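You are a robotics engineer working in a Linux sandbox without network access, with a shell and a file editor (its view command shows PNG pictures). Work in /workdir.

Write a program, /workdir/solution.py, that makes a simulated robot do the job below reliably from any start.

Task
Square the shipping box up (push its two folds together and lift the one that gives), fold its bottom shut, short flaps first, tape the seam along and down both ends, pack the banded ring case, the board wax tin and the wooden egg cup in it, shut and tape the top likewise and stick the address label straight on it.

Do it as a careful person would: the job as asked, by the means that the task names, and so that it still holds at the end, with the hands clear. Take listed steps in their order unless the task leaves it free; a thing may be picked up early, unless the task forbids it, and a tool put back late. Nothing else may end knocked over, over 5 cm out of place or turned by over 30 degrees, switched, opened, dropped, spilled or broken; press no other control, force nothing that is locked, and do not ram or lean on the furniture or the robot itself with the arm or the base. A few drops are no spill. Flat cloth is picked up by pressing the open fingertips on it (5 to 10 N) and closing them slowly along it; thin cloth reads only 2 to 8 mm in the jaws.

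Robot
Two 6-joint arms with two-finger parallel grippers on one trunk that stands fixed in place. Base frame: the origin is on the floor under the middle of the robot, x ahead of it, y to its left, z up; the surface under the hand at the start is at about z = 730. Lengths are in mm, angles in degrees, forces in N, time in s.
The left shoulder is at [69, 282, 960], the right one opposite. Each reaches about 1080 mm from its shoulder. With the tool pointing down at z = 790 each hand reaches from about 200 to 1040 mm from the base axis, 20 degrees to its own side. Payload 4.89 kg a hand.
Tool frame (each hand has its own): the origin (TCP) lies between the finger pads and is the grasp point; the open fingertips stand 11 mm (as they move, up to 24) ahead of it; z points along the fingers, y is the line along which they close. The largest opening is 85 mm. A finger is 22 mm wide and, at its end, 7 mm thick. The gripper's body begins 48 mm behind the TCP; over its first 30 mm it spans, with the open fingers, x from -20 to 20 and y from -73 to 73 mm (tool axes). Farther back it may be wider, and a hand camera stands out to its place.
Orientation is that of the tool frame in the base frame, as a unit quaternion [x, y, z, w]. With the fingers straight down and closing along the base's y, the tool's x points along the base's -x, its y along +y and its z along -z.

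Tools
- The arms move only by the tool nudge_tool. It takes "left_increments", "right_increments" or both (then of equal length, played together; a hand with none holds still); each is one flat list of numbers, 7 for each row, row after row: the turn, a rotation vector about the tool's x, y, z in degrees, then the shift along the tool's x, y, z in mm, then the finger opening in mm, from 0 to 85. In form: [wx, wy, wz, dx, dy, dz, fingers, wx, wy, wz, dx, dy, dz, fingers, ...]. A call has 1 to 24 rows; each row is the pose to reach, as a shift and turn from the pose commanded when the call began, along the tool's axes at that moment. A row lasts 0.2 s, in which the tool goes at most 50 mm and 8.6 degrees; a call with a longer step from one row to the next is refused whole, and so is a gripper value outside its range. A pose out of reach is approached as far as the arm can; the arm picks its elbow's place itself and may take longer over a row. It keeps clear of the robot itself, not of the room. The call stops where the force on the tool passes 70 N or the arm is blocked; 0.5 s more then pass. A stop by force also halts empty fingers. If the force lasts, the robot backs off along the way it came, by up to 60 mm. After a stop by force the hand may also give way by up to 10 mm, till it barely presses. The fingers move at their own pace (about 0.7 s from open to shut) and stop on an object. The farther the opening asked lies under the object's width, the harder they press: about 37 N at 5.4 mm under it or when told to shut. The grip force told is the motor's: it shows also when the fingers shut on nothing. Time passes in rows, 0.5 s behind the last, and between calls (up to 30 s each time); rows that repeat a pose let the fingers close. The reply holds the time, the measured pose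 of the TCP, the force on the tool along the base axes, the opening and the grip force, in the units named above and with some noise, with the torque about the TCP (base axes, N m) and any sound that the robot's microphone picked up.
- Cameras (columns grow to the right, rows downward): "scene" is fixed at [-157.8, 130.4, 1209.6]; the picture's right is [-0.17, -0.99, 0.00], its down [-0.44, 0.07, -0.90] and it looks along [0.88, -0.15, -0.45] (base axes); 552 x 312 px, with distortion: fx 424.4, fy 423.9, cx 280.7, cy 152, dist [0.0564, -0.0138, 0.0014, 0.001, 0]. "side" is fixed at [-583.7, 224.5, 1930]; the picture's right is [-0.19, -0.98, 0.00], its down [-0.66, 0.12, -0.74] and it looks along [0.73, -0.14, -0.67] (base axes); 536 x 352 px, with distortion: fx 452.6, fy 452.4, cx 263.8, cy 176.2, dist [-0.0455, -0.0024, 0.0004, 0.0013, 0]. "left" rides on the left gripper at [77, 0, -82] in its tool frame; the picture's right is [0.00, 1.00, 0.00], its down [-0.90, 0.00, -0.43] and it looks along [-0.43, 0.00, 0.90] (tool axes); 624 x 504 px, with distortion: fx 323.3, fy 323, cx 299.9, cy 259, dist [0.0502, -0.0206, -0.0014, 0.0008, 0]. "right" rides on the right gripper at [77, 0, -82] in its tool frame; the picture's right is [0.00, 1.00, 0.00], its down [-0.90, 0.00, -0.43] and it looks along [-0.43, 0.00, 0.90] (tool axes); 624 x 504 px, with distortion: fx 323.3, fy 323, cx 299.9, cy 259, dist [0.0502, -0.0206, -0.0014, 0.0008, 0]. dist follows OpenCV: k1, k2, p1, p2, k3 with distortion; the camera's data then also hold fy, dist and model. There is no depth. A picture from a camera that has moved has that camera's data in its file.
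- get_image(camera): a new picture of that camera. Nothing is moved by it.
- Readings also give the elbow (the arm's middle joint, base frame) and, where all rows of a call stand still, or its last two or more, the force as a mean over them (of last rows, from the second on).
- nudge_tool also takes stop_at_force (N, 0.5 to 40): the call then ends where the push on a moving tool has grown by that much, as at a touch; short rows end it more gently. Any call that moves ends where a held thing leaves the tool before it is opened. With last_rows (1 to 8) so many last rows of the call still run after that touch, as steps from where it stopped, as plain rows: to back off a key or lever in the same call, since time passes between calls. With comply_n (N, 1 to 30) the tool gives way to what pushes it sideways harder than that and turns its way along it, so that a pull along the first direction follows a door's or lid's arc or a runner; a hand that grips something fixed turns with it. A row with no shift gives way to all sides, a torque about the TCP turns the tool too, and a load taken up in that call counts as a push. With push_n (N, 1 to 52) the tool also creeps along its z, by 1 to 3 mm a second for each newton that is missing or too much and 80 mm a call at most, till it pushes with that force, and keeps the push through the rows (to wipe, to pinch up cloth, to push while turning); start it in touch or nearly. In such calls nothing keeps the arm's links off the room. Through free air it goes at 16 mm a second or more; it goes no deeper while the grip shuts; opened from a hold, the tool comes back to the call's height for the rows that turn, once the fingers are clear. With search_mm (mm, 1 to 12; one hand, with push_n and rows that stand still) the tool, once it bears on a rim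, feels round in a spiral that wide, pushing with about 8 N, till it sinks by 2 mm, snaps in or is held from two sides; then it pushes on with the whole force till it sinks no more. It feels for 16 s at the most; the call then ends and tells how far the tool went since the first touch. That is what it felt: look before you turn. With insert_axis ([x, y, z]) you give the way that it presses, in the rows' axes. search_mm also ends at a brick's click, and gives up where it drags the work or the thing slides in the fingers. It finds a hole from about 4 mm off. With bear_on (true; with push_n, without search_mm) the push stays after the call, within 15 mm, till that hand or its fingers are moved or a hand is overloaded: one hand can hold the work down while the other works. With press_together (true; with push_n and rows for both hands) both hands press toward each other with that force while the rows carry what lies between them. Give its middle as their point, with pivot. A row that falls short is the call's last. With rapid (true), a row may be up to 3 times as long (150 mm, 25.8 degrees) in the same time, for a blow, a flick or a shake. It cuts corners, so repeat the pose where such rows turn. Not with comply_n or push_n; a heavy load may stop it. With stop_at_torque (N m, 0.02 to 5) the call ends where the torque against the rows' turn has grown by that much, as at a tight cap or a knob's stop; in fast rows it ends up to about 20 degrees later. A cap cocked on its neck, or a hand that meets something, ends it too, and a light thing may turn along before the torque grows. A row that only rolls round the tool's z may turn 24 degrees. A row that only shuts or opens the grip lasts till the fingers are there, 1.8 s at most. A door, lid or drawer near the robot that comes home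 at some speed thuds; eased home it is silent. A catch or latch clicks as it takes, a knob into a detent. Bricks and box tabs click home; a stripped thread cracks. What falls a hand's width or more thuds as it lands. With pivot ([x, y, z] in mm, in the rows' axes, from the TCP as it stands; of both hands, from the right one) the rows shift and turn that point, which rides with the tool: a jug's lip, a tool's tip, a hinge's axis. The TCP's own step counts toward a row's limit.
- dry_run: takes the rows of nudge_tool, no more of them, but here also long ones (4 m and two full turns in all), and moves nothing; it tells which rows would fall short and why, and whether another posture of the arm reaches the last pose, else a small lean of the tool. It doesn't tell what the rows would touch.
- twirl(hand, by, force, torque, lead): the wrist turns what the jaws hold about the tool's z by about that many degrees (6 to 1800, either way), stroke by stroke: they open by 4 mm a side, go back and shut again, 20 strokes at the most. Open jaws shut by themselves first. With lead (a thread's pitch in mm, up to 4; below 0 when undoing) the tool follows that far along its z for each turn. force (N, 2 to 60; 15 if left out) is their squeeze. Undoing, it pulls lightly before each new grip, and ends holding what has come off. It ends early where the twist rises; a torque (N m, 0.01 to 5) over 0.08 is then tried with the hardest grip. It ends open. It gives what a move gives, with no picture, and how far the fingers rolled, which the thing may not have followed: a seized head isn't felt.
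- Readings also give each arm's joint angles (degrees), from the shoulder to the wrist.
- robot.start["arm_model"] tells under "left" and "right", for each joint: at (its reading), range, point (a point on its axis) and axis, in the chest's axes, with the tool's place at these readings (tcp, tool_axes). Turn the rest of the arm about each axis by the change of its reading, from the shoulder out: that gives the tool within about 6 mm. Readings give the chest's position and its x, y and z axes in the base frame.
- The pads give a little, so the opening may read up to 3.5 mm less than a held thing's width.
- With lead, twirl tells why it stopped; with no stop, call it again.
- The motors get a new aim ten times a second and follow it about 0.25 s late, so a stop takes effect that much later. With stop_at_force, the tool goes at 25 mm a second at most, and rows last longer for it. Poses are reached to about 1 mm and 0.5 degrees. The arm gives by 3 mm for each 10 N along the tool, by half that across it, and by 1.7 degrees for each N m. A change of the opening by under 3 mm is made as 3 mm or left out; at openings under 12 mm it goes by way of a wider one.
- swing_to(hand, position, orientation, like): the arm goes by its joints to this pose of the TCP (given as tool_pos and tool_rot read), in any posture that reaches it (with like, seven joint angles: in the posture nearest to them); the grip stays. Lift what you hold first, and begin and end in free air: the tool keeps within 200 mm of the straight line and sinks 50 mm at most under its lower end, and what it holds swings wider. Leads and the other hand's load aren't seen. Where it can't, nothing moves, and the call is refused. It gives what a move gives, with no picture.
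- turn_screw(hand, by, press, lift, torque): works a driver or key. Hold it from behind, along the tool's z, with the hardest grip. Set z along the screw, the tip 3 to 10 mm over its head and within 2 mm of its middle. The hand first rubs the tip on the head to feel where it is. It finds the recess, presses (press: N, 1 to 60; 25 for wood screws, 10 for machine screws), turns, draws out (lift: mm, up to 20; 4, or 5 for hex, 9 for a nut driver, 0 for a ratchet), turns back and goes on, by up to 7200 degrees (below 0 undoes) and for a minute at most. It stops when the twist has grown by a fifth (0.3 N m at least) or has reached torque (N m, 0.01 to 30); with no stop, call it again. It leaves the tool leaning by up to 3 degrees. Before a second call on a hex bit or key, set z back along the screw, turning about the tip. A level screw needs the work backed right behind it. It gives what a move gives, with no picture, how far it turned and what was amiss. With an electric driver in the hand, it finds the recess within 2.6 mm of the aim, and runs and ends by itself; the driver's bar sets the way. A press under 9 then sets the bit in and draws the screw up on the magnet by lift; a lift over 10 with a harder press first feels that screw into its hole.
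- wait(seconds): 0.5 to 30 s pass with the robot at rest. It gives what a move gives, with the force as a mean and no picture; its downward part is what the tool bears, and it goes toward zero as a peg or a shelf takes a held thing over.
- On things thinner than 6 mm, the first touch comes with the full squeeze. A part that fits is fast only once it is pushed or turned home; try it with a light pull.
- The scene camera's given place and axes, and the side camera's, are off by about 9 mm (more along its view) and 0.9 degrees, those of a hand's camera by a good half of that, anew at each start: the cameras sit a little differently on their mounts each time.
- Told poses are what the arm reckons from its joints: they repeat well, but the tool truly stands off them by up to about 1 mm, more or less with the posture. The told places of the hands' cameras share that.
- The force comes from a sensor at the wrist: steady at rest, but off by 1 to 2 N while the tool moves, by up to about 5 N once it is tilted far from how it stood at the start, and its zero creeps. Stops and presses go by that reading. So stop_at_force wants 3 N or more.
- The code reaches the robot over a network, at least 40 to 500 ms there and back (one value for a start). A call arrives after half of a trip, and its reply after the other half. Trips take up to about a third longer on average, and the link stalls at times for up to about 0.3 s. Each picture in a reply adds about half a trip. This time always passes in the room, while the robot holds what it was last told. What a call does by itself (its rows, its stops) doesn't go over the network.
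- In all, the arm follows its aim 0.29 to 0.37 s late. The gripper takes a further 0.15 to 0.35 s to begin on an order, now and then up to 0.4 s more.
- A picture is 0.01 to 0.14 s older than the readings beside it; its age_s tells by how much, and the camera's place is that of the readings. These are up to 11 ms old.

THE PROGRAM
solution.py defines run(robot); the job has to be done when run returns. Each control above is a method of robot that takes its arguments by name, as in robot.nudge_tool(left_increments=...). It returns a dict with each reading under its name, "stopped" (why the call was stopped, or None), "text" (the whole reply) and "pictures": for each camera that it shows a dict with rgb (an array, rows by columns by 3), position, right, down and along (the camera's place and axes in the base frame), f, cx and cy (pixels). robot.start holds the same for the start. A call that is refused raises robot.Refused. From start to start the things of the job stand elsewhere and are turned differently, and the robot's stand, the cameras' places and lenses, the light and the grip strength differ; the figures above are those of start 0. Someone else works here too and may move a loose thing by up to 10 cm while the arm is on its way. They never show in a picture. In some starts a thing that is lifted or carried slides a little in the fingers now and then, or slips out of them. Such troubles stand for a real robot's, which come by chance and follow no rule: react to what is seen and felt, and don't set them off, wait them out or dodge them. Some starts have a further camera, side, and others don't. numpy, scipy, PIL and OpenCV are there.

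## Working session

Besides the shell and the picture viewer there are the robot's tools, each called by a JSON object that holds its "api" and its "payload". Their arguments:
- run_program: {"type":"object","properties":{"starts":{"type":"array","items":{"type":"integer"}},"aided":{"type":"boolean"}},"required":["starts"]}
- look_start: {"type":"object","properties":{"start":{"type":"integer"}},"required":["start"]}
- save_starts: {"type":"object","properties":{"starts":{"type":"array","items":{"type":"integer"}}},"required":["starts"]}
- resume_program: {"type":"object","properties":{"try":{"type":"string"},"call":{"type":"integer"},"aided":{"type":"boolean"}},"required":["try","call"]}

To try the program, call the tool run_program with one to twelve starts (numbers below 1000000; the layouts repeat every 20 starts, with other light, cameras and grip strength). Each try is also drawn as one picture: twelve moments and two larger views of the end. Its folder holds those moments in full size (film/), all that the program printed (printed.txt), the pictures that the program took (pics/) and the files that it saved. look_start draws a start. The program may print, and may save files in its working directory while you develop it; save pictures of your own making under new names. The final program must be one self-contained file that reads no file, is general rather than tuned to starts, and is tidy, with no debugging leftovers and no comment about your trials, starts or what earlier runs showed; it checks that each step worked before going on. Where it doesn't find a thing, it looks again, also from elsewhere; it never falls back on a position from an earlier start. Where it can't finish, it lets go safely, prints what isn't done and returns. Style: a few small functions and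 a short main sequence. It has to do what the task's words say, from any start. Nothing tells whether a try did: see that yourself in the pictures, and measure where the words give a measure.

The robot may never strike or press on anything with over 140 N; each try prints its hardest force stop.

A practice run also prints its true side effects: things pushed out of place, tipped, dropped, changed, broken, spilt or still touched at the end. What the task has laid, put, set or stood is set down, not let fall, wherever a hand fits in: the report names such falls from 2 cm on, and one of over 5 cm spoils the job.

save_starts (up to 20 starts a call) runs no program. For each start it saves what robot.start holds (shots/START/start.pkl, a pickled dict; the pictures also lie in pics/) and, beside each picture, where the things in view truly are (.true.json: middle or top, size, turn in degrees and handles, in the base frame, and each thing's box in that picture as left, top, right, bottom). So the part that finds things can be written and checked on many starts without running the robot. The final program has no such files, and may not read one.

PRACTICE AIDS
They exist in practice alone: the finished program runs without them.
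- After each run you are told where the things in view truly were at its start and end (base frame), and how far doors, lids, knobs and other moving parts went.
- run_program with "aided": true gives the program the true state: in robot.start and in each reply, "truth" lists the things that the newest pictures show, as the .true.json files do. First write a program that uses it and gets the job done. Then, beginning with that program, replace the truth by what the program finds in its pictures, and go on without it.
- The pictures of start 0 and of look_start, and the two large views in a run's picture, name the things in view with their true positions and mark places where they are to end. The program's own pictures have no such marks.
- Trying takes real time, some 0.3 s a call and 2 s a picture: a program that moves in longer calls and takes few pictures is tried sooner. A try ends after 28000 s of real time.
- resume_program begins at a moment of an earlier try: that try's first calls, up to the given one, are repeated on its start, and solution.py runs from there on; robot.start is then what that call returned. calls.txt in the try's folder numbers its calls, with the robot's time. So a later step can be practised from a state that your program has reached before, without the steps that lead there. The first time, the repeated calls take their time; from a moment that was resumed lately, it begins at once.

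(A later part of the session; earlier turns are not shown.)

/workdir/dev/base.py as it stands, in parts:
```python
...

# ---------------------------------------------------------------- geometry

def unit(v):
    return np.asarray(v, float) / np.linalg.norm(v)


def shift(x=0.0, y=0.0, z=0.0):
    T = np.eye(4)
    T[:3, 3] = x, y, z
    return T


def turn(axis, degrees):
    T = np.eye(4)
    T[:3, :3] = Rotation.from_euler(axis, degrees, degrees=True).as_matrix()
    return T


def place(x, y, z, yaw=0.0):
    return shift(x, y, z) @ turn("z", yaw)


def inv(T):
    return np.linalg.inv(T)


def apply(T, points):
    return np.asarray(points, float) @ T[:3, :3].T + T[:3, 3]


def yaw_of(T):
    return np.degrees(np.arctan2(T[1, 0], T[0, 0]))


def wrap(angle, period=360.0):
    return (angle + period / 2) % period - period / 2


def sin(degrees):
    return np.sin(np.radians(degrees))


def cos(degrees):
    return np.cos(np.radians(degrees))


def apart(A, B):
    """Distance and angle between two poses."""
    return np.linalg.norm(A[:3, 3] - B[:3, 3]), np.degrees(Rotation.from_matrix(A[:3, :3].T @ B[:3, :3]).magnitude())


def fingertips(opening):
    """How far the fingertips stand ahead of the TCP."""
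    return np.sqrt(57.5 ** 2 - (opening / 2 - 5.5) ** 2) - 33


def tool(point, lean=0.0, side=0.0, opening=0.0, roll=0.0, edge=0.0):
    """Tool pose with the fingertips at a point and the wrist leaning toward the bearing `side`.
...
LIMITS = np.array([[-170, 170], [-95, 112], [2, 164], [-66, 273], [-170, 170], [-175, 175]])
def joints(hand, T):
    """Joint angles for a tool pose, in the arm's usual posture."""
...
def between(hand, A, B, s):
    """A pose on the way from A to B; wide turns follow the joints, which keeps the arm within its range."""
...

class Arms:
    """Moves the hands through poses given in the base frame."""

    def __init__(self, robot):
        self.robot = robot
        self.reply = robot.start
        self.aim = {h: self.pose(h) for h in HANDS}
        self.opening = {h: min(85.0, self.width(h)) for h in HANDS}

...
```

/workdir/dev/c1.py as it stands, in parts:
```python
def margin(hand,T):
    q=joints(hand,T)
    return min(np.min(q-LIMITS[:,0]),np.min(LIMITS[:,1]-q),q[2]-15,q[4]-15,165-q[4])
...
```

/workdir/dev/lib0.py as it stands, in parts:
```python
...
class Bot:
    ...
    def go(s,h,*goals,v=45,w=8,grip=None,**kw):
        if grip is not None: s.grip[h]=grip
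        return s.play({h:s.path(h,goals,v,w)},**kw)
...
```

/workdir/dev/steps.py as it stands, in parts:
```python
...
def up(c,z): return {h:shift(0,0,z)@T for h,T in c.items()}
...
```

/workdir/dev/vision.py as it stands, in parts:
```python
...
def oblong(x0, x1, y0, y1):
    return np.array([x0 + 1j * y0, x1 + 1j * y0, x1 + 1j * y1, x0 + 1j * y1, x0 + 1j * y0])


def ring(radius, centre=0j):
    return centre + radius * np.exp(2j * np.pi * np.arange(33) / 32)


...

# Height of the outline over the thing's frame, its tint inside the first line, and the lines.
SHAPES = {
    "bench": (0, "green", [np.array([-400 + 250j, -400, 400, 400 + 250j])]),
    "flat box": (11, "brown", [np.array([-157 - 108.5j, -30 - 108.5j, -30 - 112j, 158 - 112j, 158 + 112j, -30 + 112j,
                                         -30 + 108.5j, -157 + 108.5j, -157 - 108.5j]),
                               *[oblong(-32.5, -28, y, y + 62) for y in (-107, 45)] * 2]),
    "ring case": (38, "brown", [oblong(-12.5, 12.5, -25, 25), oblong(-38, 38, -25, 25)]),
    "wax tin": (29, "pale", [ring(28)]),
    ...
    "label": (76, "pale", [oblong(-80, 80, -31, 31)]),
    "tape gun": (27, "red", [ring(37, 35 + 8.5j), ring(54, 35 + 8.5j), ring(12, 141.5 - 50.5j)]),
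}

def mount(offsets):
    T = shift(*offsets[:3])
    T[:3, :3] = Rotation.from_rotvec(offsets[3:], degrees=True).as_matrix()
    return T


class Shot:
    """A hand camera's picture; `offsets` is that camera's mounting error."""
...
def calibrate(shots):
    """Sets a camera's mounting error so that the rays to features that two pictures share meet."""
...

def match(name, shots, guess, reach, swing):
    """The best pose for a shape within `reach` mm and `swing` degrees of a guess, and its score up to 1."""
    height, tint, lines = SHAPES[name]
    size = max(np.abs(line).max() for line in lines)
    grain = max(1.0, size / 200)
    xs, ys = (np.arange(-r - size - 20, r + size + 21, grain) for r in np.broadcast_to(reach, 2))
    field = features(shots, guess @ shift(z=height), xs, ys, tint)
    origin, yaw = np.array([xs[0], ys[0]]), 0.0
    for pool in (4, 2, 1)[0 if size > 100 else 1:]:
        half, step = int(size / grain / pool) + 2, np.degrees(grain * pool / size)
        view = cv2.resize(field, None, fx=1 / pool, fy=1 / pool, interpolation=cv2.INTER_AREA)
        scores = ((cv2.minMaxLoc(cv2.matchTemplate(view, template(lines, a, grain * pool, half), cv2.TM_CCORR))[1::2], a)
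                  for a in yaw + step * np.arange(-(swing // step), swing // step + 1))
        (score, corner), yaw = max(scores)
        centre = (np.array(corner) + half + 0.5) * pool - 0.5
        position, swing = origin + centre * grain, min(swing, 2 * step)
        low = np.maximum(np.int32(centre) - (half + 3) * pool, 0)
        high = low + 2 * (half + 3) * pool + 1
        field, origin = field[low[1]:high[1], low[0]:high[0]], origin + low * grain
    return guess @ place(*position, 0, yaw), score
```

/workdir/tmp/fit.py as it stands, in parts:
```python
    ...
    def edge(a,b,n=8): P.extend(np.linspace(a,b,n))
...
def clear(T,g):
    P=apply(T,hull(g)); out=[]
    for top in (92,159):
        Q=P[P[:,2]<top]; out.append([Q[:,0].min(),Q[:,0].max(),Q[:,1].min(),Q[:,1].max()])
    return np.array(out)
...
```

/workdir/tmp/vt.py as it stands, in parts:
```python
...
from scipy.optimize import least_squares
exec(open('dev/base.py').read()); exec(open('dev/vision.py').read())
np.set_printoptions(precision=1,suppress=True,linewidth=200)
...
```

```bash
cd /workdir; python - <<'E'
s=open('dev/base.py').read()
geo=s[s.index('# ---------------------------------------------------------------- geometry'):s.index('class Arms:')]
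head='''"""Sets up a shipping box, packs it, tapes it shut and labels it.

Poses are 4 x 4 matrices in the base frame, in mm. A thing's frame lies on the bench under its middle,
except for the set-up box, whose frame is at the middle of its walls, with x along the seam.
"""
from itertools import combinations, product

import cv2
import numpy as np
from scipy.optimize import least_squares
from scipy.spatial.transform import Rotation

HANDS = ("left", "right")
TABLE = 730.0


class Trouble(Exception):
    """A step did not work."""


'''
arms='''def margin(hand, T):
    """How far, in degrees, the arm stays from its limits and from being stretched out."""
    q = joints(hand, T)
    return min(np.min(q - LIMITS[:, 0]), np.min(LIMITS[:, 1] - q), q[2] - 12, q[4] - 12, 168 - q[4])


def raised(hand, T, height):
    """A pose lifted to at least a height, and drawn toward the shoulder as far as the reach demands."""
    T = shift(z=max(0.0, height - T[2, 3])) @ T
    while joints(hand, T)[2] < 22:
        T = shift(*10 * unit(np.array([60, 420 if hand == "left" else -420]) - T[:2, 3])) @ T
    return T


def ends(frame, *poses):
    """The same waypoints at both ends of a frame's x, each end for the hand on its side."""
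    left = 0 if frame[1, 0] > 0 else 180
    return {h: [frame @ turn("z", a) @ T for T in poses] for h, a in zip(HANDS, (left, left + 180))}


REST = {"left": tool((430, 430, 1050), 0, 180, 85), "right": tool((430, -430, 1050), 0, 180, 85)}


class Arms:
    """Moves the hands through waypoints, given by the hand's name as one pose or a list."""

    def __init__(self, robot):
        self.robot, self.reply = robot, robot.start
        self.aim = {h: self.pose(h) for h in HANDS}
        self.opening = {h: min(85.0, self.width(h)) for h in HANDS}

    def pose(self, hand):
        T = shift(*self.reply[hand + "_tool_pos"])
        T[:3, :3] = Rotation.from_quat(self.reply[hand + "_tool_rot"]).as_matrix()
        return T

    def width(self, hand):
        return self.reply[hand + "_gripper_width"]

    def feel(self, hand):
        """The force on a hand at rest."""
        self.reply = self.robot.wait(seconds=0.5)
        return np.array(self.reply.get(hand + "_mean force", self.reply[hand + "_wrist_force"]))

    def rows(self, paths, step, swing):
        """Cuts the ways through the waypoints into rows, the hands keeping pace with each other."""
        rows = [{h: self.aim[h] for h in paths}]
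        for k in range(max(map(len, paths.values()))):
            start, goal, count = rows[-1], {h: p[min(k, len(p) - 1)] for h, p in paths.items()}, 1
            while True:
                leg = [start] + [{h: between(h, start[h], goal[h], (i + 1) / count) for h in paths} for i in range(count)]
                excess = max(np.max(np.divide(apart(p[h], q[h]), (step, swing))) for p, q in zip(leg, leg[1:]) for h in paths)
                if excess <= 1.001:
                    break
                if count > 300:
                    raise Trouble("a pose is out of reach")
                count = max(count + 1, int(count * excess))
            rows += leg[1:]
        return rows[1:]

    def play(self, rows, **options):
        """One call to the robot; returns why it stopped, or None."""
        for h in rows[0]:
            steps = [inv(self.aim[h]) @ row[h] for row in rows]
            options[h + "_increments"] = [float(v) for D in steps for v in (
                *Rotation.from_matrix(D[:3, :3]).as_rotvec(degrees=True), *D[:3, 3], self.opening[h])]
        self.reply = self.robot.nudge_tool(**options)
        stopped = self.reply["stopped"]
        self.aim.update({h: self.pose(h) for h in HANDS} if stopped else rows[-1])
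        return stopped

    def move(self, step=40.0, swing=8.0, opening=None, touch=None, **paths):
        """Plays the waypoints, `step` mm and `swing` degrees a row; tells whether a touch ended them."""
        paths = {h: p if isinstance(p, list) else [p] for h, p in paths.items()}
        if opening is not None:
            self.opening.update({h: opening for h in paths})
        idle = {h: self.aim[h] for h in HANDS if h not in paths}
        rows = self.rows(paths, step, swing)
        while rows:
            batch, rows = rows[:24], rows[24:]
            stopped = self.play(batch, **({"stop_at_force": touch} if touch else {}))
            if stopped:
                if idle:  # a stop also ends the push of a hand that holds something down
                    self.play(self.rows({h: [T] for h, T in idle.items()}, 10, 4))
                if "left the tool" not in stopped:
                    if touch:
                        return True
                    raise Trouble(stopped)
                nearest = np.argmin([sum(sum(apart(row[h], self.aim[h])) for h in paths) for row in batch])
                rows = self.rows({h: [batch[nearest][h]] for h in paths}, step, swing) + batch[nearest + 1:] + rows
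            elif any(apart(self.aim[h], self.pose(h))[0] > 10 + np.linalg.norm(self.reply[h + "_wrist_force"]) for h in paths):
                self.aim.update({h: self.pose(h) for h in paths})
                raise Trouble("a hand fell short of its pose")
        return False

    def fly(self, height=990.0, opening=None, step=45.0, **paths):
        """Takes free hands up, across and down to their first waypoints, and on through the others."""
        for h, p in paths.items():
            p = p if isinstance(p, list) else [p]
            self.aim[h] = self.pose(h)
            paths[h] = [raised(h, self.aim[h], height), raised(h, p[0], height), *p]
        self.move(step=step, **{h: p[0] for h, p in paths.items()})
        self.move(step=step, opening=opening, **{h: p[1:] for h, p in paths.items()})

    def rest(self, *hands):
        """Takes hands out of the way."""
        away = {h: REST[h] for h in hands if apart(self.pose(h), REST[h])[0] > 20}
        if away:
            self.fly(opening=85, **away)


'''
open('dev/p1.py','w').write(head+geo+arms)
v=open('dev/vision.py').read()
a=v.index('# Height of the outline'); b=v.index('def mount')
v=v[:a]+'''# Per shape: the outline's height in the thing's frame, how far to search in degrees,
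# the tint inside its first line, and the lines as complex numbers.
SHAPES = {
    "bench": (0, 20, "green", [np.array([-400 + 250j, -400, 400, 400 + 250j])]),
    "flat box": (11, 180, "brown", [np.array([-157 - 108.5j, -30 - 108.5j, -30 - 112j, 158 - 112j, 158 + 112j, -30 + 112j,
                                              -30 + 108.5j, -157 + 108.5j, -157 - 108.5j]),
                                    *[oblong(-32.5, -28, y, y + 62) for y in (-107, 45)] * 2]),
    "lying box": (68, 30, "brown", [oblong(-94, 94, -112, 112)]),
    "lowest flap": (-63, 0, "brown", [np.array([-93 - 75j, -93 - 112j, 93 - 112j, 93 - 75j])]),
    "open box": (110, 30, "brown", [oblong(-97, 97, -67, 67)]),
    "shut box": (47, 10, "brown", [oblong(-97, 97, -68.5, 68.5), np.array([-93, 93 + 0j])]),
    "ring case": (38, 90, "brown", [oblong(-12.5, 12.5, -25, 25), oblong(-38, 38, -25, 25)]),
    "wax tin": (29, 0, "pale", [ring(28)]),
    "egg cup": (41, 0, "red", [ring(23), ring(20.5)]),
    "label": (76, 50, "pale", [oblong(-80, 80, -31, 31)]),
    "tape gun": (55, 50, "red", [ring(37, 35 + 8.5j), ring(54, 35 + 8.5j), *[ring(12, 143.5 - 51.5j)] * 2]),
}
FOUND = 0.4
EYE = np.array([77.0, 0.0, -82.0])


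'''+v[b:]
v=v.replace('''def match(name, shots, guess, reach, swing):
    """The best pose for a shape within `reach` mm and `swing` degrees of a guess, and its score up to 1."""
    height, tint, lines = SHAPES[name]''','''def match(name, shots, guess, reach):
    """The best pose for a shape within `reach` mm of a guess, and its score up to 1."""
    height, swing, tint, lines = SHAPES[name]''')
v+='''

def overhead(eye, side, lean=-14.0):
    """Tool pose that puts the hand's camera at a point, looking about straight down."""
    T = tool((0, 0, 0), lean, side)
    return shift(*(eye - apply(T, EYE))) @ T


class Bot(Arms):
    """The arms, their cameras, and where things were last seen."""

    def __init__(self, robot):
        super().__init__(robot)
        self.offsets = {h: np.zeros(6) for h in HANDS}
        self.places = {}

    def shot(self, hand):
        self.reply = self.robot.get_image(camera=hand)
        return Shot(self.reply["pictures"][hand], self.pose(hand), self.width(hand), self.offsets[hand])

    def look_down(self, hand, x, y, height=1130.0):
        """Brings a camera over a point, high above everything."""
        now = joints(hand, self.aim[hand])
        views = [raised(hand, overhead((x, y, height), side), 0) for side in range(0, 360, 20)]
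        self.fly(opening=85, **{hand: max(views, key=lambda T: 10 * min(margin(hand, T), 10) - np.abs(joints(hand, T) - now).max()
                                          - np.linalg.norm(apply(T, EYE)[:2] - (x, y)))})

    def see(self, name, hand, guess, reach=110):
        """A shape's pose in a new picture, or None."""
        pose, score = match(name, [self.shot(hand)], guess, reach)
        return pose if score > FOUND else None

    def locate(self, name, hand):
        """Finds a thing again: from where the hand is, from above its last place, or along the bench."""
        guess = self.places[name]
        pose = self.see(name, hand, guess)
        spots = [apply(self.places["bench"], (x, 180, 0))[:2] for x in (-260, 0, 260)]
        for x, y in [guess[:2, 3]] + sorted(spots, key=lambda p: np.linalg.norm(p - guess[:2, 3])):
            if pose is None:
                self.look_down(hand, x, y)
                pose = self.see(name, hand, place(x, y, guess[2, 3], yaw_of(guess)), 220)
        if pose is None:
            raise Trouble(f"the {name} was not found")
        self.places[name] = pose
        return pose


'''
open('dev/p2.py','w').write(v)
E
cat > dev/p3.py <<'E'
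# ---------------------------------------------------------------- finding room

# Blocks that a thing fills in its frame: from x, to x, from y, to y, top.
BLOCKS = {
    "bench": [(-400, 400, 395, 600, 60), (-400, 400, 415, 600, 130), (-400, 400, 440, 600, 265)],
    "flat box": [(-160, 160, -112, 112, 11)],
    "open box": [(-99, 99, -69, 69, 112)],
    "ring case": [(-38, 38, -25, 25, 37)],
    "wax tin": [(-26, 26, -26, 26, 28)],
    "egg cup": [(-22, 22, -22, 22, 40)],
    "label": [(-57, 62, -60, 60, 76), (-80, 80, -31, 31, 76)],
    "tape gun": [(-154, -20, -30, -9, 43), (-12, 82, -40, 57, 57), (82, 154, -63, -10, 57)],
}
WORK = shift(6, 106)      # on the bench: where the flat box is squared up
STATION = shift(-75, 98)  # on the bench: where the box is shut and packed


def gap(points, frame, blocks):
    """The least distance from points to blocks."""
    p = apply(inv(frame), points)
    return min(np.linalg.norm(np.maximum(0, np.maximum((x0, y0, -200) - p, p - (x1, y1, top))), axis=-1).min()
               for x0, x1, y0, y1, top in blocks)


def clearance(bot, points, apart_from):
    """The least distance from points to the things on the bench."""
    return min(gap(points, T, BLOCKS[name]) for name, T in bot.places.items() if name in BLOCKS and name != apart_from)


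def hull(T, opening):
    """Points on the gripper and its camera."""
    side = np.linspace((opening / 2 + 8, fingertips(opening)), (opening / 2 + 12, -12), 3).tolist()
    side += np.linspace((opening / 2 + 35, -28), (62 + 0.12 * opening, -80), 3).tolist()
    points = [(x, s * y, z) for x, s, (y, z) in product((-12, 0, 12), (-1, 1), side)]
    return apply(T, points + [(x, y, -86) for x, y in product((-58, 65, 98), (-20, 20))])


def work_room(bot, point):
    """How far a point is from the space that the box and the hands need before packing."""
    work, flat = bot.places["bench"] @ WORK, bot.places["flat box"]
    sweep = [shift(*s * (work - flat)[:3, 3]) @ flat for s in np.linspace(0, 1, 5)]
    return min(np.linalg.norm(point - work[:3, 3]) - 205,
               np.linalg.norm(point - (bot.places["bench"] @ STATION)[:3, 3]) - 150,
               gap(point, bot.places["tape gun"], [(-110, -20, -88, 49, 0)]),
               *(gap(point, T, BLOCKS["flat box"]) for T in sweep))


def survey(bot):
    """Calibrates the hand cameras and finds the bench and everything on it."""
    views = {"left": [((560, 130, 1130), 180, -8), ((580, 60, 1130), 100, -25), ((500, 140, 1130), 260, -25), ((440, 90, 1130), 170, 8)],
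             "right": [((700, -230, 1130), 180, -5), ((710, -300, 1130), 100, -25), ((620, -90, 1130), 260, -25), ((560, -150, 1130), 200, 10)]}
    bot.rest(*HANDS)
    shots = []
    for hand in HANDS:
        for view in views[hand]:
            bot.fly(**{hand: overhead(*view)})
            shots.append(bot.shot(hand))
        calibrate(shots[-len(views[hand]):])
        bot.rest(hand)
    bench, score = match("bench", shots, place(600, -200, TABLE, -45), 250)
    if score < 0.25:
        raise Trouble("the bench was not found")
    bot.places["bench"] = bench
    areas = {"flat box": (place(0, 200, 0), (250, 180)), "label": (place(-250, 300, 0, 90), 150),
             "tape gun": (place(280, 250, 0, 100), 140), **{name: (place(0, 210, 0), (380, 190)) for name in GOODS}}
    for name, (middle, reach) in areas.items():
        bot.places[name], score = match(name, shots, bench @ middle, reach)
        if score < FOUND:
            hand = "left" if bot.places[name][1, 3] > 0 else "right"
            bot.locate(name, hand)
            bot.rest(hand)


# ---------------------------------------------------------------- the goods

# Width in the jaws, height, radius, the hand that packs it, its lean, and the grip's pose in the box.
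# The jaws go in along the box and tilted, as the gripper is as wide as the opening.
GOODS = {
    "ring case": (50, 37, 45, "right", -19, place(44, -7, 13.6, -50) @ turn("x", 13)),
    "wax tin": (56, 28, 28, "left", -20, place(-45, 27, 22.3, 117) @ turn("x", 13)),
    "egg cup": (46, 40, 23, "left", -13, place(-24, -34, 5, -105)),
}


def other(hand):
    return HANDS[hand == "left"]


def best_grip(bot, name, packing):
    """The roomiest way to take a thing: its merit, the hand, the jaws' bearing and lean, and the width."""
    width, height, _, hand, lean, _ = GOODS[name]
    ways = [(side, width) for side in range(0, 360, 180 if name == "ring case" else 15)]
    if name == "ring case" and not packing:
        ways += [(90, 76), (270, 76)]
    grips = []
    for hand, lean, (side, width) in product([hand] if packing else HANDS, [lean] if packing else (-20, 0, 15), ways):
        T = bot.places[name] @ tool((0, 0, height - 12), lean, side, width)
        ease = min(margin(hand, T), margin(hand, shift(z=110) @ T))
        merit = min(clearance(bot, hull(T, min(85, width + 20)), name), 3 * ease, 15)
        grips.append((merit + min(ease, 60) / 30 - abs(joints(hand, T)[5]) / 100 - width / 20, hand, side, lean, width))
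    return max(grips)


def pick(bot, name, packing):
    """Takes a thing up; returns the hand, the tool's pose relative to the thing's foot, and the width."""
    for _ in range(6):
        _, hand, side, lean, width = best_grip(bot, name, packing)
        grip = tool((0, 0, GOODS[name][1] - 12), lean, 0, width)
        expected = bot.places[name]
        bot.rest(other(hand))
        bot.fly(opening=min(85, width + 20), **{hand: raised(hand, shift(z=150) @ expected @ turn("z", side) @ grip, 0)})
        found = bot.locate(name, hand)
        T = found @ turn("z", side) @ grip
        if max(apart(found, expected)) > 8 or apart(bot.aim[hand], T)[0] > 200:
            continue
        bot.move(**{hand: shift(z=50) @ T}, step=25)
        if not bot.move(**{hand: T}, step=6, touch=8):
            bot.move(**{hand: T}, opening=width - 4)
            if abs(bot.width(hand) - width + 1.5) < 2.2:
                bot.move(**{hand: shift(z=60) @ T}, step=12)
                return hand, grip, width
        bot.move(**{hand: bot.aim[hand]}, opening=min(85, width + 20))
    raise Trouble(f"the {name} could not be taken")


def put(bot, name, hand, T, width, height, depth):
    """Carries a thing to the tool pose T, feeling its way down the last `depth` mm; tells whether it got there."""
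    bot.fly(height, step=30, **{hand: shift(z=depth) @ T})
    if abs(bot.width(hand) - width + 1.5) > 2.2:
        return False
    bot.move(**{hand: shift(z=-1) @ T}, step=5, touch=5)
    if (bot.pose(hand) - T)[2, 3] > 25:
        raise Trouble(f"the {name} met something on its way down")
    bot.move(**{hand: bot.aim[hand]}, opening=min(85, width + 6))
    bot.move(**{hand: shift(z=depth) @ T}, step=10)
    return True


def park(bot, name):
    """Moves a thing to a free spot, where it is out of the way and easy to take."""
    bench, radius = bot.places["bench"], GOODS[name][2]
    hand, grip, width = pick(bot, name, packing=False)
    spots = [apply(bench, (x, y, 0)) for x in range(-385 + radius, 386 - radius, 15) for y in range(15 + radius, 380, 15)]
    spot = max(spots, key=lambda p: min(clearance(bot, p, name) - radius, work_room(bot, p) - radius + 25, 45)
               - apply(inv(bench), p) @ (0.02, 0.03, 0))
    T = max((place(*spot, yaw) @ grip for yaw in range(0, 360, 15)),
            key=lambda T: min(clearance(bot, hull(T, width + 10), name), 3 * margin(hand, T), 20) - apart(T, bot.aim[hand])[1] / 30)
    if put(bot, name, hand, T, width, 880, 35):
        bot.places[name] = T @ inv(grip) @ turn("z", 90 if width == 76 else 0)
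    bot.move(**{hand: raised(hand, bot.aim[hand], 900)})
    bot.locate(name, hand)


def make_room(bot):
    """Moves goods that lie where the box will be worked on."""
    for _ in range(7):
        names = [name for name in GOODS if work_room(bot, bot.places[name][:3, 3]) < GOODS[name][2] + 5]
        if not names:
            return
        park(bot, max(names, key=lambda name: best_grip(bot, name, False)[0]))
    raise Trouble("no room could be made for the box")


def inside(bot, name, hand):
    """Whether a thing lies at its place in the box."""
    box = bot.places["open box"]
    goal = box @ shift(z=-47) @ GOODS[name][5]
    bot.look_down(hand, *goal[:2, 3])
    return match(name, [bot.shot(hand)], place(*goal[:2, 3], TABLE + 7, yaw_of(goal)), 35)[1] > 0.25


def pack(bot):
    for name, (*_, hand, _, goal) in GOODS.items():
        for attempt in range(4):
            if best_grip(bot, name, True)[0] < 3:
                park(bot, name)
            bot.rest(other(hand))
            box = find_box(bot, "open box", hand)
            _, grip, width = pick(bot, name, packing=True)
            if put(bot, name, hand, box @ shift(z=-47) @ goal @ grip, width, 950, 165) and inside(bot, name, hand):
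                del bot.places[name]
                break
            bot.locate(name, hand)
        else:
            raise Trouble(f"the {name} did not get into the box")


# ---------------------------------------------------------------- setting the box up

def drag_flat(bot, flat, goal):
    """Slides the flat box under the right hand's fingertips."""
    T = tool(flat[:3, 3] + (0, 0, 11), 0, 180, 85)
    bot.fly(opening=85, right=shift(z=25) @ T)
    bot.move(right=shift(z=-5) @ T, step=5)
    T = shift(*1.06 * (goal - flat)[:3, 3]) @ T
    bot.move(right=[shift(z=-5) @ T, shift(z=30) @ T], step=10)


def turn_flat(bot, flat, angle):
    """Turns the flat box between the fingertips, by as much of the angle as the arms can go."""
    first, last = (-140, -30) if angle > 0 else (-30, -140)
    quarter = min(range(0, 360, 90), key=lambda a: np.sign(angle) * (yaw_of(flat) + a - first) % 360)
    frame, half = flat @ turn("z", quarter), 111 if quarter % 180 else 159
    angle = np.sign(angle) * min(abs(angle), abs(last - yaw_of(frame)))
    beside = lambda off, z: tool((half + off, 0, z), 0, 0, 85, edge=-11)
    bot.fly(opening=85, **ends(frame, beside(10, 40)))
    bot.move(step=6, **ends(frame, beside(10, 3), beside(1.5, 3)))
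    frames = [frame @ turn("z", a) for a in np.linspace(0, angle, 12)]
    bot.move(step=12, swing=5, **{h: [ends(F, beside(1.5, 3))[h][0] for F in frames] for h in HANDS})
    bot.move(step=12, **ends(frames[-1], beside(10, 3), beside(10, 40)))


def align_flat(bot):
    """Brings the flat box to the work place, its bottom flaps toward the bench's edge."""
    goal = bot.places["bench"] @ WORK
    for _ in range(10):
        bot.rest("left")
        bot.look_down("right", *bot.places["flat box"][:2, 3])
        flat = bot.locate("flat box", "right")
        make_room(bot)
        bot.rest("left")
        angle = wrap(yaw_of(goal) - yaw_of(flat))
        if apart(flat, goal)[0] > 12:
            drag_flat(bot, flat, goal)
            bot.places["flat box"] = place(*goal[:3, 3], yaw_of(flat))
        elif abs(angle) > 6:
            turn_flat(bot, flat, angle)
        else:
            return flat
    raise Trouble("the flat box could not be lined up")


def raise_fold(bot, flat, push):
    """Pushes the folds together, `push` mm further than they yield, and swings the right one up."""
    left = lambda x, z=2, lean=0: flat @ tool((x, 0, z), lean, 180, 40)
    right = lambda x, z: flat @ tool((x, 0, z), 0, 0, 40)
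    bot.fly(opening=40, left=left(-180, 40), right=right(180, 40))
    bot.move(step=6, left=[left(-180), left(-174)], right=[right(180, 2.5), right(174, 2.5)])
    arc = [(0, 1), (4, 0.9), (7, 0.64), (12, 0.36), (20, 0.18), (30, 0.09)]
    bot.move(step=2.5, left=[left(-174 + share * push / 2) for _, share in arc],
             right=[right(37 + 130 * cos(a) - share * push / 2, max(2.5, 130 * sin(a) - 3 - 0.2 * a)) for a, share in arc])
    bot.move(left=left(-173, 6, 22), swing=4)
    bot.move(step=8, right=[right(37 + 130 * cos(a), 130 * sin(a) - 15) for a in range(45, 96, 10)] + [right(75, 120), right(200, 90)])


def overfold(bot, flat, angle):
    """Holds the lowest flap down and folds the walls on past square, so that they spring back to it."""
    pin = lambda y, z: flat @ tool((-105, y, z), 60, -90, roll=180)
    wall = lambda a: flat @ tool((41 + 120 * cos(a) + 3 * sin(a), 0, 120 * sin(a) + 3 - 3 * cos(a)) if a >= 100
                                 else (45 + 130 * cos(a), 0, 130 * sin(a) - 10), 0, 0, 40)
    bot.fly(opening=0, left=[pin(-170, 100), pin(-150, 40), pin(-98, 20)])
    if not bot.move(left=pin(-98, -3), step=2, touch=5):
        raise Trouble("the lowest flap was not felt")
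    bot.move(left=shift(z=-1) @ bot.aim["left"])
    bot.fly(opening=40, right=shift(z=20) @ flat @ shift(25) @ inv(flat) @ wall(35))
    way = [wall(a) for a in (*range(35, angle, 5), angle)]
    bot.move(step=12, right=way + way[:6:-1])
    bot.move(step=12, left=[pin(-98, 15), pin(-170, 45)])


def find_box(bot, name, hand):
    """Finds the set-up box from above."""
    bot.look_down(hand, *bot.places[name][:2, 3], max(1130, bot.places[name][2, 3] + 360))
    return bot.locate(name, hand)


def lean_of_walls(bot, flat):
    """Finds the lying box and returns how many degrees its walls lack of being upright; None if it is still flat."""
    bot.rest("left")
    bot.fly(opening=85, right=overhead(apply(flat, (-50, -190, 400)), yaw_of(flat) + 90, -45))
    shots = [bot.shot("right")]
    floor, score = match("lowest flap", shots, flat @ shift(-65, 0, 66), 25)
    if score < FOUND:
        return None
    tops = [(*match("lying box", shots, floor @ shift(130 * sin(a), 0, 130 * cos(a) - 130), 14), a) for a in range(-12, 49, 12)]
    top, score, _ = max(tops, key=lambda t: t[1])
    if score < FOUND:
        return None
    bot.places["lying box"] = place(*(top + floor)[:2, 3] / 2, floor[2, 3], yaw_of(top))
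    return np.degrees(np.arcsin((inv(floor) @ top)[0, 3] / 130))


def square_up(bot):
    for push in (22, 28, 32):
        flat, angle = align_flat(bot), 132
        raise_fold(bot, flat, push)
        for _ in range(4):
            overfold(bot, flat, angle)
            lack = lean_of_walls(bot, flat)
            if lack is None:
                break
            if lack < 5:
                del bot.places["flat box"]
                return
            angle = min(160, angle + round(lack))
    raise Trouble("the box did not stay square")


def clamp(box, lean, *gaps, z=0.0):
    """Waypoints with the fingertips these gaps off the two end walls."""
    return ends(shift(z=z) @ box @ turn("x", lean), *(tool((98.5 + g, 0, 0), 26, 0, 50, edge=-11) for g in gaps))


def carry(bot, box, lean, way):
    """Takes the box between the hands, through the poses of the way, and lets go at the last."""
    bot.fly(opening=50, **clamp(box, lean, 30, z=90))
    bot.move(step=20, **clamp(box, lean, 30))
    loose = bot.feel("left") - bot.feel("right")
    for squeeze in (2, 4, 6):
        bot.move(step=6, **clamp(box, lean, -squeeze))
        if abs((bot.feel("left") - bot.feel("right") - loose) @ box[:3, 0]) > 10:
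            break
    else:
        raise Trouble("the box was not felt between the hands")
    hold = {h: inv(box) @ bot.aim[h] for h in HANDS}
    bot.move(step=15, swing=6, **{h: [T @ hold[h] for T in way[:-1] + [shift(z=12) @ way[-1]]] for h in HANDS})
    bot.move(step=4, **{h: way[-1] @ hold[h] for h in HANDS})
    bot.move(step=6, **{h: way[-1] @ inv(box) @ p[0] for h, p in clamp(box, lean, 30).items()})


def tip_over(bot, box, height):
    """Tips the box a quarter turn about its long axis, the near side going up; its middle ends at that height."""
    spot = place(*(bot.places["bench"] @ STATION)[:3, 3], -85)
    lifted = [spot @ shift(z=140) @ turn("x", -a) for a in (0, 30, 60, 90)]
    carry(bot, box, 55, [shift(z=25) @ box, *lifted, spot @ shift(z=height) @ turn("x", -90)])
    return spot @ shift(z=height)


def line_up(bot, box):
    """Sets the open box straight along the bench."""
    goal = bot.places["bench"] @ STATION @ shift(z=box[2, 3] - TABLE)
    carry(bot, box, 0, [shift(z=12) @ box, shift(z=2) @ goal])
    bot.rest("left")
    bot.places["open box"] = goal
    find_box(bot, "open box", "right")


def stand_bottom_up(bot):
    line_up(bot, tip_over(bot, bot.places.pop("lying box"), 111.5))


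def turn_upright(bot):
    bot.places["lying box"] = tip_over(bot, bot.places.pop("shut box"), 68.5)
    line_up(bot, shift(z=-2) @ tip_over(bot, bot.places.pop("lying box"), 49))


# ---------------------------------------------------------------- flaps

def flap_point(hinge, angle, radius, off):
    """A point off the outer face of a flap folded in by an angle, as its distance from the middle and its height."""
    return hinge[0] - radius * sin(angle) + off * cos(angle), hinge[1] + radius * cos(angle) + off * sin(angle)


def fold_short_flaps(bot, box):
    """Creases both short flaps well past level, then centres the box again."""
    def finger(angle, off=0):
        x, z = flap_point((97, 42), angle, 42, off + 1.5 + 11 * abs(cos(angle + 35)))
        return tool((x, 0, z), 35)

    bot.fly(opening=0, **ends(box, finger(0, 25)))
    bot.move(step=8, **ends(box, *map(finger, (*range(0, 129, 8), *range(110, 29, -20))), finger(0, 25)))
    bot.move(opening=50, **clamp(box, 0, 25))
    bot.move(step=6, **clamp(box, 0, -2, -2, 25))


def fold_long_flaps(bot, box):
    """Folds the long flaps over the short ones and leaves the left hand holding both down."""
    def near(angle, z):
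        y, height = flap_point((67, 45.5), angle, np.interp(angle, (20, 55, 90), (65, 64, 48)),
                               1.5 + 11 * max(0, -cos(angle + min(35, 12 + 0.46 * angle))))
        return box @ tool((-45, y, height + z), min(35, 12 + 0.46 * angle), 90)

    def far(angle, off=0):
        y, z = flap_point((67, 45.5), angle, 40, off + 1.5)
        return box @ tool((45, 25 - y, z), 15, 0, 50, edge=11)

    over_short = lambda z: box @ tool((0, -32, z), 5, -90, 85)
    bot.opening["left"] = 85
    bot.fly(box[2, 3] + 165, left=over_short(170), right=near(0, 40))
    bot.move(opening=0, right=near(0, 10))
    if not bot.move(right=near(0, -10), step=2, touch=4):
        raise Trouble("the edge of the long flap was not felt")
    bot.move(right=shift(z=-3) @ bot.aim["right"])
    bot.move(left=over_short(80), step=20)
    bot.move(left=over_short(18), step=8)
    bot.move(right=[near(a, np.interp(a, (0, 30, 65, 90), (-4, -2.5, -2.5, -5))) for a in range(0, 91, 5)], step=6)
    bot.move(left=over_short(150), step=15)
    bot.move(left=shift(z=70) @ far(0, 15), opening=50)
    bot.move(left=far(0, 15), step=15)
    free = bot.feel("left")
    bot.move(left=[far(a) for a in range(0, 91, 5)] + [shift(z=-11) @ far(90)], step=6)
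    if not 10 < (bot.feel("left") - free)[2] < 40:
        raise Trouble("the long flaps were not felt to lie flat")
    bot.move(right=[shift(z=15) @ bot.aim["right"], box @ shift(-60, 100, 100) @ inv(box) @ bot.aim["right"]], step=15)


# ---------------------------------------------------------------- tape

GUN_GRIP = tool((-50, -19.5, 30), 50, 180, roll=180) @ shift(z=fingertips(0))
# The tool's pose relative to the roller's middle, with the gun upright and travelling along x.
ROLLER_GRIP = turn("y", 90) @ turn("z", 0) @ np.eye(4)
ROLLER_GRIP = np.array([[0, -1, 0, 0], [0, 0, 1, 0], [-1, 0, 0, 0], [0, 0, 0, 1.0]]) @ shift(-141.5, 50.5, -27) @ GUN_GRIP


def take_gun(bot):
    for _ in range(5):
        expected = bot.places["tape gun"]
        bot.fly(opening=50, right=raised("right", shift(z=130) @ expected @ GUN_GRIP, 0))
        T = bot.locate("tape gun", "right") @ GUN_GRIP
        if max(apart(bot.places["tape gun"], expected)) > 8 or apart(bot.aim["right"], T)[0] > 180:
            continue
        bot.move(right=shift(z=45) @ T, step=25)
        if not bot.move(right=T, step=6, touch=10):
            bot.move(right=T, opening=0)
            if 19 < bot.width("right") < 27:
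                bot.move(right=shift(z=100) @ T, step=15)
                return
        bot.move(right=bot.aim["right"], opening=50)
    raise Trouble("the tape gun could not be taken")


def return_gun(bot):
    T = bot.places["tape gun"] @ GUN_GRIP
    bot.fly(step=25, right=[raised("right", shift(z=120) @ T, 0), shift(z=25) @ T])
    bot.move(right=T, step=4, touch=8)
    bot.move(right=bot.aim["right"], opening=50)
    bot.move(right=shift(z=80) @ T, step=20)


class Roller:
    """Guides the gun's roller round the box; a place is (x, z, lean of the gun, lean of the face's normal)."""

    def __init__(self, bot, box, skew):
        self.bot, self.box, self.skew, self.grip, self.out, self.zero = bot, box, skew, ROLLER_GRIP, 0.0, np.zeros(3)

    def pose(self, x, z, lean, normal, force=0.0):
        """The tool pose that presses with a force, allowing for the give of the arm and the grip."""
        push = force * np.array([sin(normal - 7), cos(normal - 7)])
        along, across = np.array([sin(lean - 9), cos(lean - 9)]), np.array([cos(lean - 9), -sin(lean - 9)])
        dx, dz = self.out * np.array([sin(normal), cos(normal)]) - 0.4 * (push @ along) * along - 1.6 * (push @ across) * across
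        return self.box @ shift(x, 0, z) @ turn("z", self.skew * abs(sin(normal))) @ shift(dx, -3, dz) @ turn("y", lean) @ self.grip

    def roll(self, force, *places, step=4.0):
        self.bot.move(right=[self.pose(*p, force) for p in places], step=step, swing=4)

    def land(self, force, x, z, lean, normal):
        """Comes down on a face until the force is felt; returns the tool's pose in the box's frame."""
        give = 0.4 + 1.2 * sin(normal - lean + 9) ** 2
        for wanted in [3.0] + [force] * 6:
            self.roll(wanted, (x, z, lean, normal), step=3)
            excess = (self.bot.feel("right") - self.zero) @ self.box[:3, :3] @ (sin(normal), 0, cos(normal)) - wanted
            self.out += give * np.clip(excess, -6, 6)
            if wanted == force and abs(excess) < 1.2:
                return inv(self.box) @ self.bot.pose("right")
        raise Trouble("the roller did not find the box")


def lay_tape(bot, box, skew):
    """Rolls one strip up the first end, along the seam and down the other end, and cuts it off."""
    roller = Roller(bot, box, skew)
    aside = lambda z: box @ tool((0, -56, z), 40, -90, 85, edge=11)
    bot.fly(step=25, right=[roller.pose(-170, 90, -20, -90), roller.pose(-135, -12, -25, -90)])
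    roller.zero = bot.feel("right")
    at_wall = roller.land(7, -110.5, -12, -25, -90)
    roller.roll(7, (-110.5, 42, -25, -90), *[(-97.5 + 13 * sin(a), 45 + 14 * cos(a), 5 + a / 3, a) for a in range(-90, -9, 10)])
    roller.out = 0.0
    on_top = roller.land(10, -94, 59, 8, 0)
    roller.roll(10, (-70, 59, 8, 0))
    bot.move(left=shift(z=10) @ bot.aim["left"], step=4)
    bot.move(left=[shift(z=20) @ bot.aim["left"], aside(75)], opening=85, step=20)
    bot.move(left=aside(37), step=5)
    roller.roll(10, (20, 59, 8, 0), (94, 59, 30, 0), step=7)
    # The two touches tell how long the gun is in the hand and where the box stands along its length.
    roller.grip, roller.out = shift(z=(on_top @ inv(roller.grip))[2, 3] - 59) @ roller.grip, 0.0
    roller.box = box @ shift((at_wall @ inv(roller.grip))[0, 3] + 110.5)
    roller.roll(4, *[(97.5 + 13 * sin(a), 45.5 + 13.5 * cos(a), 30 + 0.37 * a, a) for a in range(10, 91, 10)])
    roller.land(7, 110.5, 41, 63, 90)
    roller.roll(7, (110.5, -12, 63, 90))
    roller.roll(0, (135, -12, 63, 90), (225, -12, 55, 90), step=7)
    bot.move(left=[aside(60), aside(90)], step=10)


def seal(bot, skew):
    """Shuts the upper end of the box and tapes it; the end walls stand `skew` degrees off square."""
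    box = bot.places.pop("open box") @ turn("z", 180)
    fold_short_flaps(bot, box)
    fold_long_flaps(bot, box)
    bot.move(right=box @ tool((-150, 0, 150), 45, 180, 85, 180), opening=85)
    box = bot.see("shut box", "right", box, 20)
    if box is None:
        raise Trouble("the flaps do not look shut")
    take_gun(bot)
    lay_tape(bot, box, skew)
    bot.move(left=box @ tool((170, -130, 110), 35, -60, 85), step=20)
    bot.rest("left")
    return_gun(bot)
    bot.fly(opening=85, right=box @ tool((-190, 0, 60), 60, 180, 85, 180))
    bot.shot("right")
    bot.fly(opening=85, left=box @ tool((190, 0, 60), 35, 0, 85))
    bot.shot("left")
    bot.rest("left")
    bot.places["shut box"] = box @ turn("z", 180)
    find_box(bot, "shut box", "right")


# ---------------------------------------------------------------- label

def peel_label(bot):
    tab = lambda x, z: bot.places["label"] @ tool((x, 0, 75 + z), 50, 180, 0, 90)
    bot.look_down("left", *apply(bot.places["label"], (-70, 0, 0))[:2])
    bot.locate("label", "left")
    bot.fly(opening=40, left=[tab(-140, 110), tab(-100, 32)])
    bot.move(left=tab(-64, 6), step=8)
    bot.move(left=tab(-64, 6), opening=0)
    bot.move(left=tab(-52, 35), step=3)
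    bot.move(left=[tab(-26, 96), tab(-40, 190)], step=8)


def stick_label(bot):
    """Lays the label along the far top flap, clear of the tape, and presses it on."""
    top = find_box(bot, "shut box", "right") @ shift(0, 32, 47)
    bot.rest("right")
    peel_label(bot)
    held = lambda x, z: top @ tool((x, 0, z), 50, 180, 0, 90)
    press = lambda x, z: top @ tool((x, 0, z), 15, 0, 36, edge=-11)
    bot.move(left=held(15, 170), step=20, swing=5)
    bot.move(left=[held(16, 135), held(16, 126)] + [held(80 - 144 * cos(a), 144 * sin(a)) for a in (52, 42, 32, 22, 12, 3)], step=5)
    bot.fly(opening=36, right=press(68, 30))
    bot.move(right=[press(x, z) for x in (68, 40, 12) for z in (10, -4, -4, -4, 10)][:-1], step=5)
    bot.move(left=held(-64, 7), opening=20)
    bot.move(left=held(-91, 16), step=3)
    bot.move(left=[held(-150, 100), held(-200, 200)], opening=85)
    bot.move(right=[press(12, 12)] + [press(x, z) for x in (-15, -42, -70) for z in (12, -4, -4, -4, 12)], step=6)
    bot.rest("left")
    bot.look_down("right", *top[:2, 3])
    label = bot.see("label", "right", top @ shift(z=-76), 30)
    if label is None or abs(wrap(yaw_of(label) - yaw_of(top))) > 6:
        raise Trouble("the label does not lie straight")


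# ---------------------------------------------------------------- the job

def let_go(bot):
    """Sets down what the hands hold and takes them clear."""
    for hand in HANDS:
        try:
            bot.aim[hand] = bot.pose(hand)
            if bot.width(hand) > 15 and bot.opening[hand] < bot.width(hand) - 1:
                bot.move(**{hand: shift(z=TABLE + 25 - bot.aim[hand][2, 3]) @ bot.aim[hand]}, step=5, touch=5)
                bot.move(**{hand: bot.aim[hand]}, opening=min(85, bot.width(hand) + 8))
            bot.move(**{hand: shift(z=40) @ bot.aim[hand]}, step=8)
            bot.rest(hand)
        except (Trouble, bot.robot.Refused) as trouble:
            print(f"The {hand} hand could not be taken clear: {trouble}")


STEPS = [
    ("find the things", survey),
    ("square the box up", square_up),
    ("stand it bottom up", stand_bottom_up),
    ("shut and tape its bottom", lambda bot: seal(bot, -2.7)),
    ("turn it upright", turn_upright),
    ("pack the goods", pack),
    ("shut and tape its top", lambda bot: seal(bot, 2.7)),
    ("stick the label on", stick_label),
]


def run(robot):
    bot = Bot(robot)
    for done, (_, step) in enumerate(STEPS):
        try:
            step(bot)
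        except (Trouble, robot.Refused) as trouble:
            let_go(bot)
            print(f"Stopped: {trouble}. Not done: {', '.join(name for name, _ in STEPS[done:])}.")
            return
    bot.rest(*HANDS)
    print("The box is packed, taped and labelled.")
E
sed -i '/^ROLLER_GRIP = turn("y", 90)/d' dev/p3.py
cat dev/p1.py dev/p2.py dev/p3.py > tmp/full.py; python -c "import ast;ast.parse(open('tmp/full.py').read())"; wc -l tmp/full.py; cat dev/lib0.py | sed -n 1,40p
```

```text
1013 tmp/full.py
import numpy as np, cv2, json, pickle
from scipy.spatial.transform import Rotation as Rot
np.set_printoptions(precision=1, suppress=True, linewidth=200)
def unit(v):
    v=np.asarray(v,float); return v/np.linalg.norm(v)
def pose(p,R):
    T=np.eye(4); T[:3,:3]=R; T[:3,3]=p; return T
def frame(z,x=None,y=None):
    z=unit(z)
    if x is not None:
        y=unit(np.cross(z,x)); x=np.cross(y,z)
    else:
        x=unit(np.cross(y,z)); y=np.cross(z,x)
    return np.column_stack([x,y,z])
def rz(a): return Rot.from_euler('z',a,degrees=True).as_matrix()
def between(A,B,s):
    r=Rot.from_matrix(A[:3,:3].T@B[:3,:3]).as_rotvec()
    return pose(A[:3,3]+s*(B[:3,3]-A[:3,3]),A[:3,:3]@Rot.from_rotvec(r*s).as_matrix())
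def gap(A,B):
    return np.linalg.norm(A[:3,3]-B[:3,3]), np.degrees(Rot.from_matrix(A[:3,:3].T@B[:3,:3]).magnitude())
class Bot:
    def __init__(s,robot):
        s.r=robot; s.last=robot.start
        s.cmd={h:s.meas(h) for h in('left','right')}
        s.grip={h:min(85,s.last[h+'_gripper_width']) for h in('left','right')}
    def meas(s,h):
        return pose(s.last[h+'_tool_pos'],Rot.from_quat(s.last[h+'_tool_rot']).as_matrix())
    def path(s,h,goals,v=45,w=8):
        out=[];A=s.cmd[h]
        for B in goals:
            d,a=gap(A,B); n=max(1,int(np.ceil(max(d/v,a/w))))
            out+=[between(A,B,(i+1)/n) for i in range(n)];A=B
        return out
    def rows(s,h,P,g):
        inv=np.linalg.inv(s.cmd[h]);o=[]
        for T in P:
            D=inv@T
            o+=list(Rot.from_matrix(D[:3,:3]).as_rotvec(degrees=True))+list(D[:3,3])+[g]
        return [float(x) for x in o]
    def play(s,paths,**kw):
```

```bash
cd /workdir; wc -l dev/p1.py dev/p2.py dev/p3.py; tail -5 dev/p3.py; grep -n "^def \|^class " tmp/full.py | awk -F: '{printf "%s:%s  ", $1, $2}' | cut -c1-3000; echo; cat runs/042_start8/calls.txt | head -8; sed -n 1,12p runs/043_start8/printed.txt | cut -c1-100 | head -3
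```

```text
  234 dev/p1.py
  201 dev/p2.py
  578 dev/p3.py
 1013 total
            let_go(bot)
            print(f"Stopped: {trouble}. Not done: {', '.join(name for name, _ in STEPS[done:])}.")
            return
    bot.rest(*HANDS)
    print("The box is packed, taped and labelled.")
17:class Trouble(Exception)  23:def unit(v)  27:def shift(x=0.0, y=0.0, z=0.0)  33:def turn(axis, degrees)  39:def place(x, y, z, yaw=0.0)  43:def inv(T)  47:def apply(T, points)  51:def yaw_of(T)  55:def wrap(angle, period=360.0)  59:def sin(degrees)  63:def cos(degrees)  67:def apart(A, B)  72:def fingertips(opening)  77:def tool(point, lean=0.0, side=0.0, opening=0.0, roll=0.0, edge=0.0)  92:def joints(hand, T)  107:def forward(hand, q)  114:def between(hand, A, B, s)  124:def margin(hand, T)  130:def raised(hand, T, height)  138:def ends(frame, *poses)  147:class Arms  237:def oblong(x0, x1, y0, y1)  241:def ring(radius, centre=0j)  274:def mount(offsets)  280:class Shot  317:def calibrate(shots)  342:def features(shots, frame, xs, ys, tint)  357:def template(lines, yaw, grain, half)  369:def match(name, shots, guess, reach)  391:def overhead(eye, side, lean=-14.0)  397:class Bot(Arms)  453:def gap(points, frame, blocks)  460:def clearance(bot, points, apart_from)  465:def hull(T, opening)  473:def work_room(bot, point)  483:def survey(bot)  520:def other(hand)  524:def best_grip(bot, name, packing)  539:def pick(bot, name, packing)  561:def put(bot, name, hand, T, width, height, depth)  574:def park(bot, name)  589:def make_room(bot)  599:def inside(bot, name, hand)  607:def pack(bot)  625:def drag_flat(bot, flat, goal)  634:def turn_flat(bot, flat, angle)  648:def align_flat(bot)  668:def raise_fold(bot, flat, push)  681:def overfold(bot, flat, angle)  696:def find_box(bot, name, hand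)  702:def lean_of_walls(bot, flat)  718:def square_up(bot)  734:def clamp(box, lean, *gaps, z=0.0)  739:def carry(bot, box, lean, way)  756:def tip_over(bot, box, height)  764:def line_up(bot, box)  773:def stand_bottom_up(bot)  777:def turn_upright(bot)  784:def flap_point(hinge, angle, radius, off)  789:def fold_short_flaps(bot, box)  801:def fold_long_flaps(bot, box)  839:def take_gun(bot)  856:def return_gun(bot)  864:class Roller  892:def lay_tape(bot, box, skew)  917:def seal(bot, skew)  942:def peel_label(bot)  953:def stick_label(bot)  977:def let_go(bot)  1003:def run(robot)  

1 0.2 s get_image
2 0.7 s get_image
3 1.1 s get_image
4 3.8 s nudge_tool
5 6.7 s nudge_tool
6 8.0 s wait
7 8.3 s get_image
8 11.6 s nudge_tool
start [652.1  -4.5] 151.0 0 [ 0.2 -0.1  0.2] [-0.01, 0.05, 0.02]
[ 24.4  47.3  83.1 130.4  90.  -36.6]
press [652.1  -4.5] 151.0 0 [-2.2 -1.4  9.3] [0.06, 0.2, 0.05]
```

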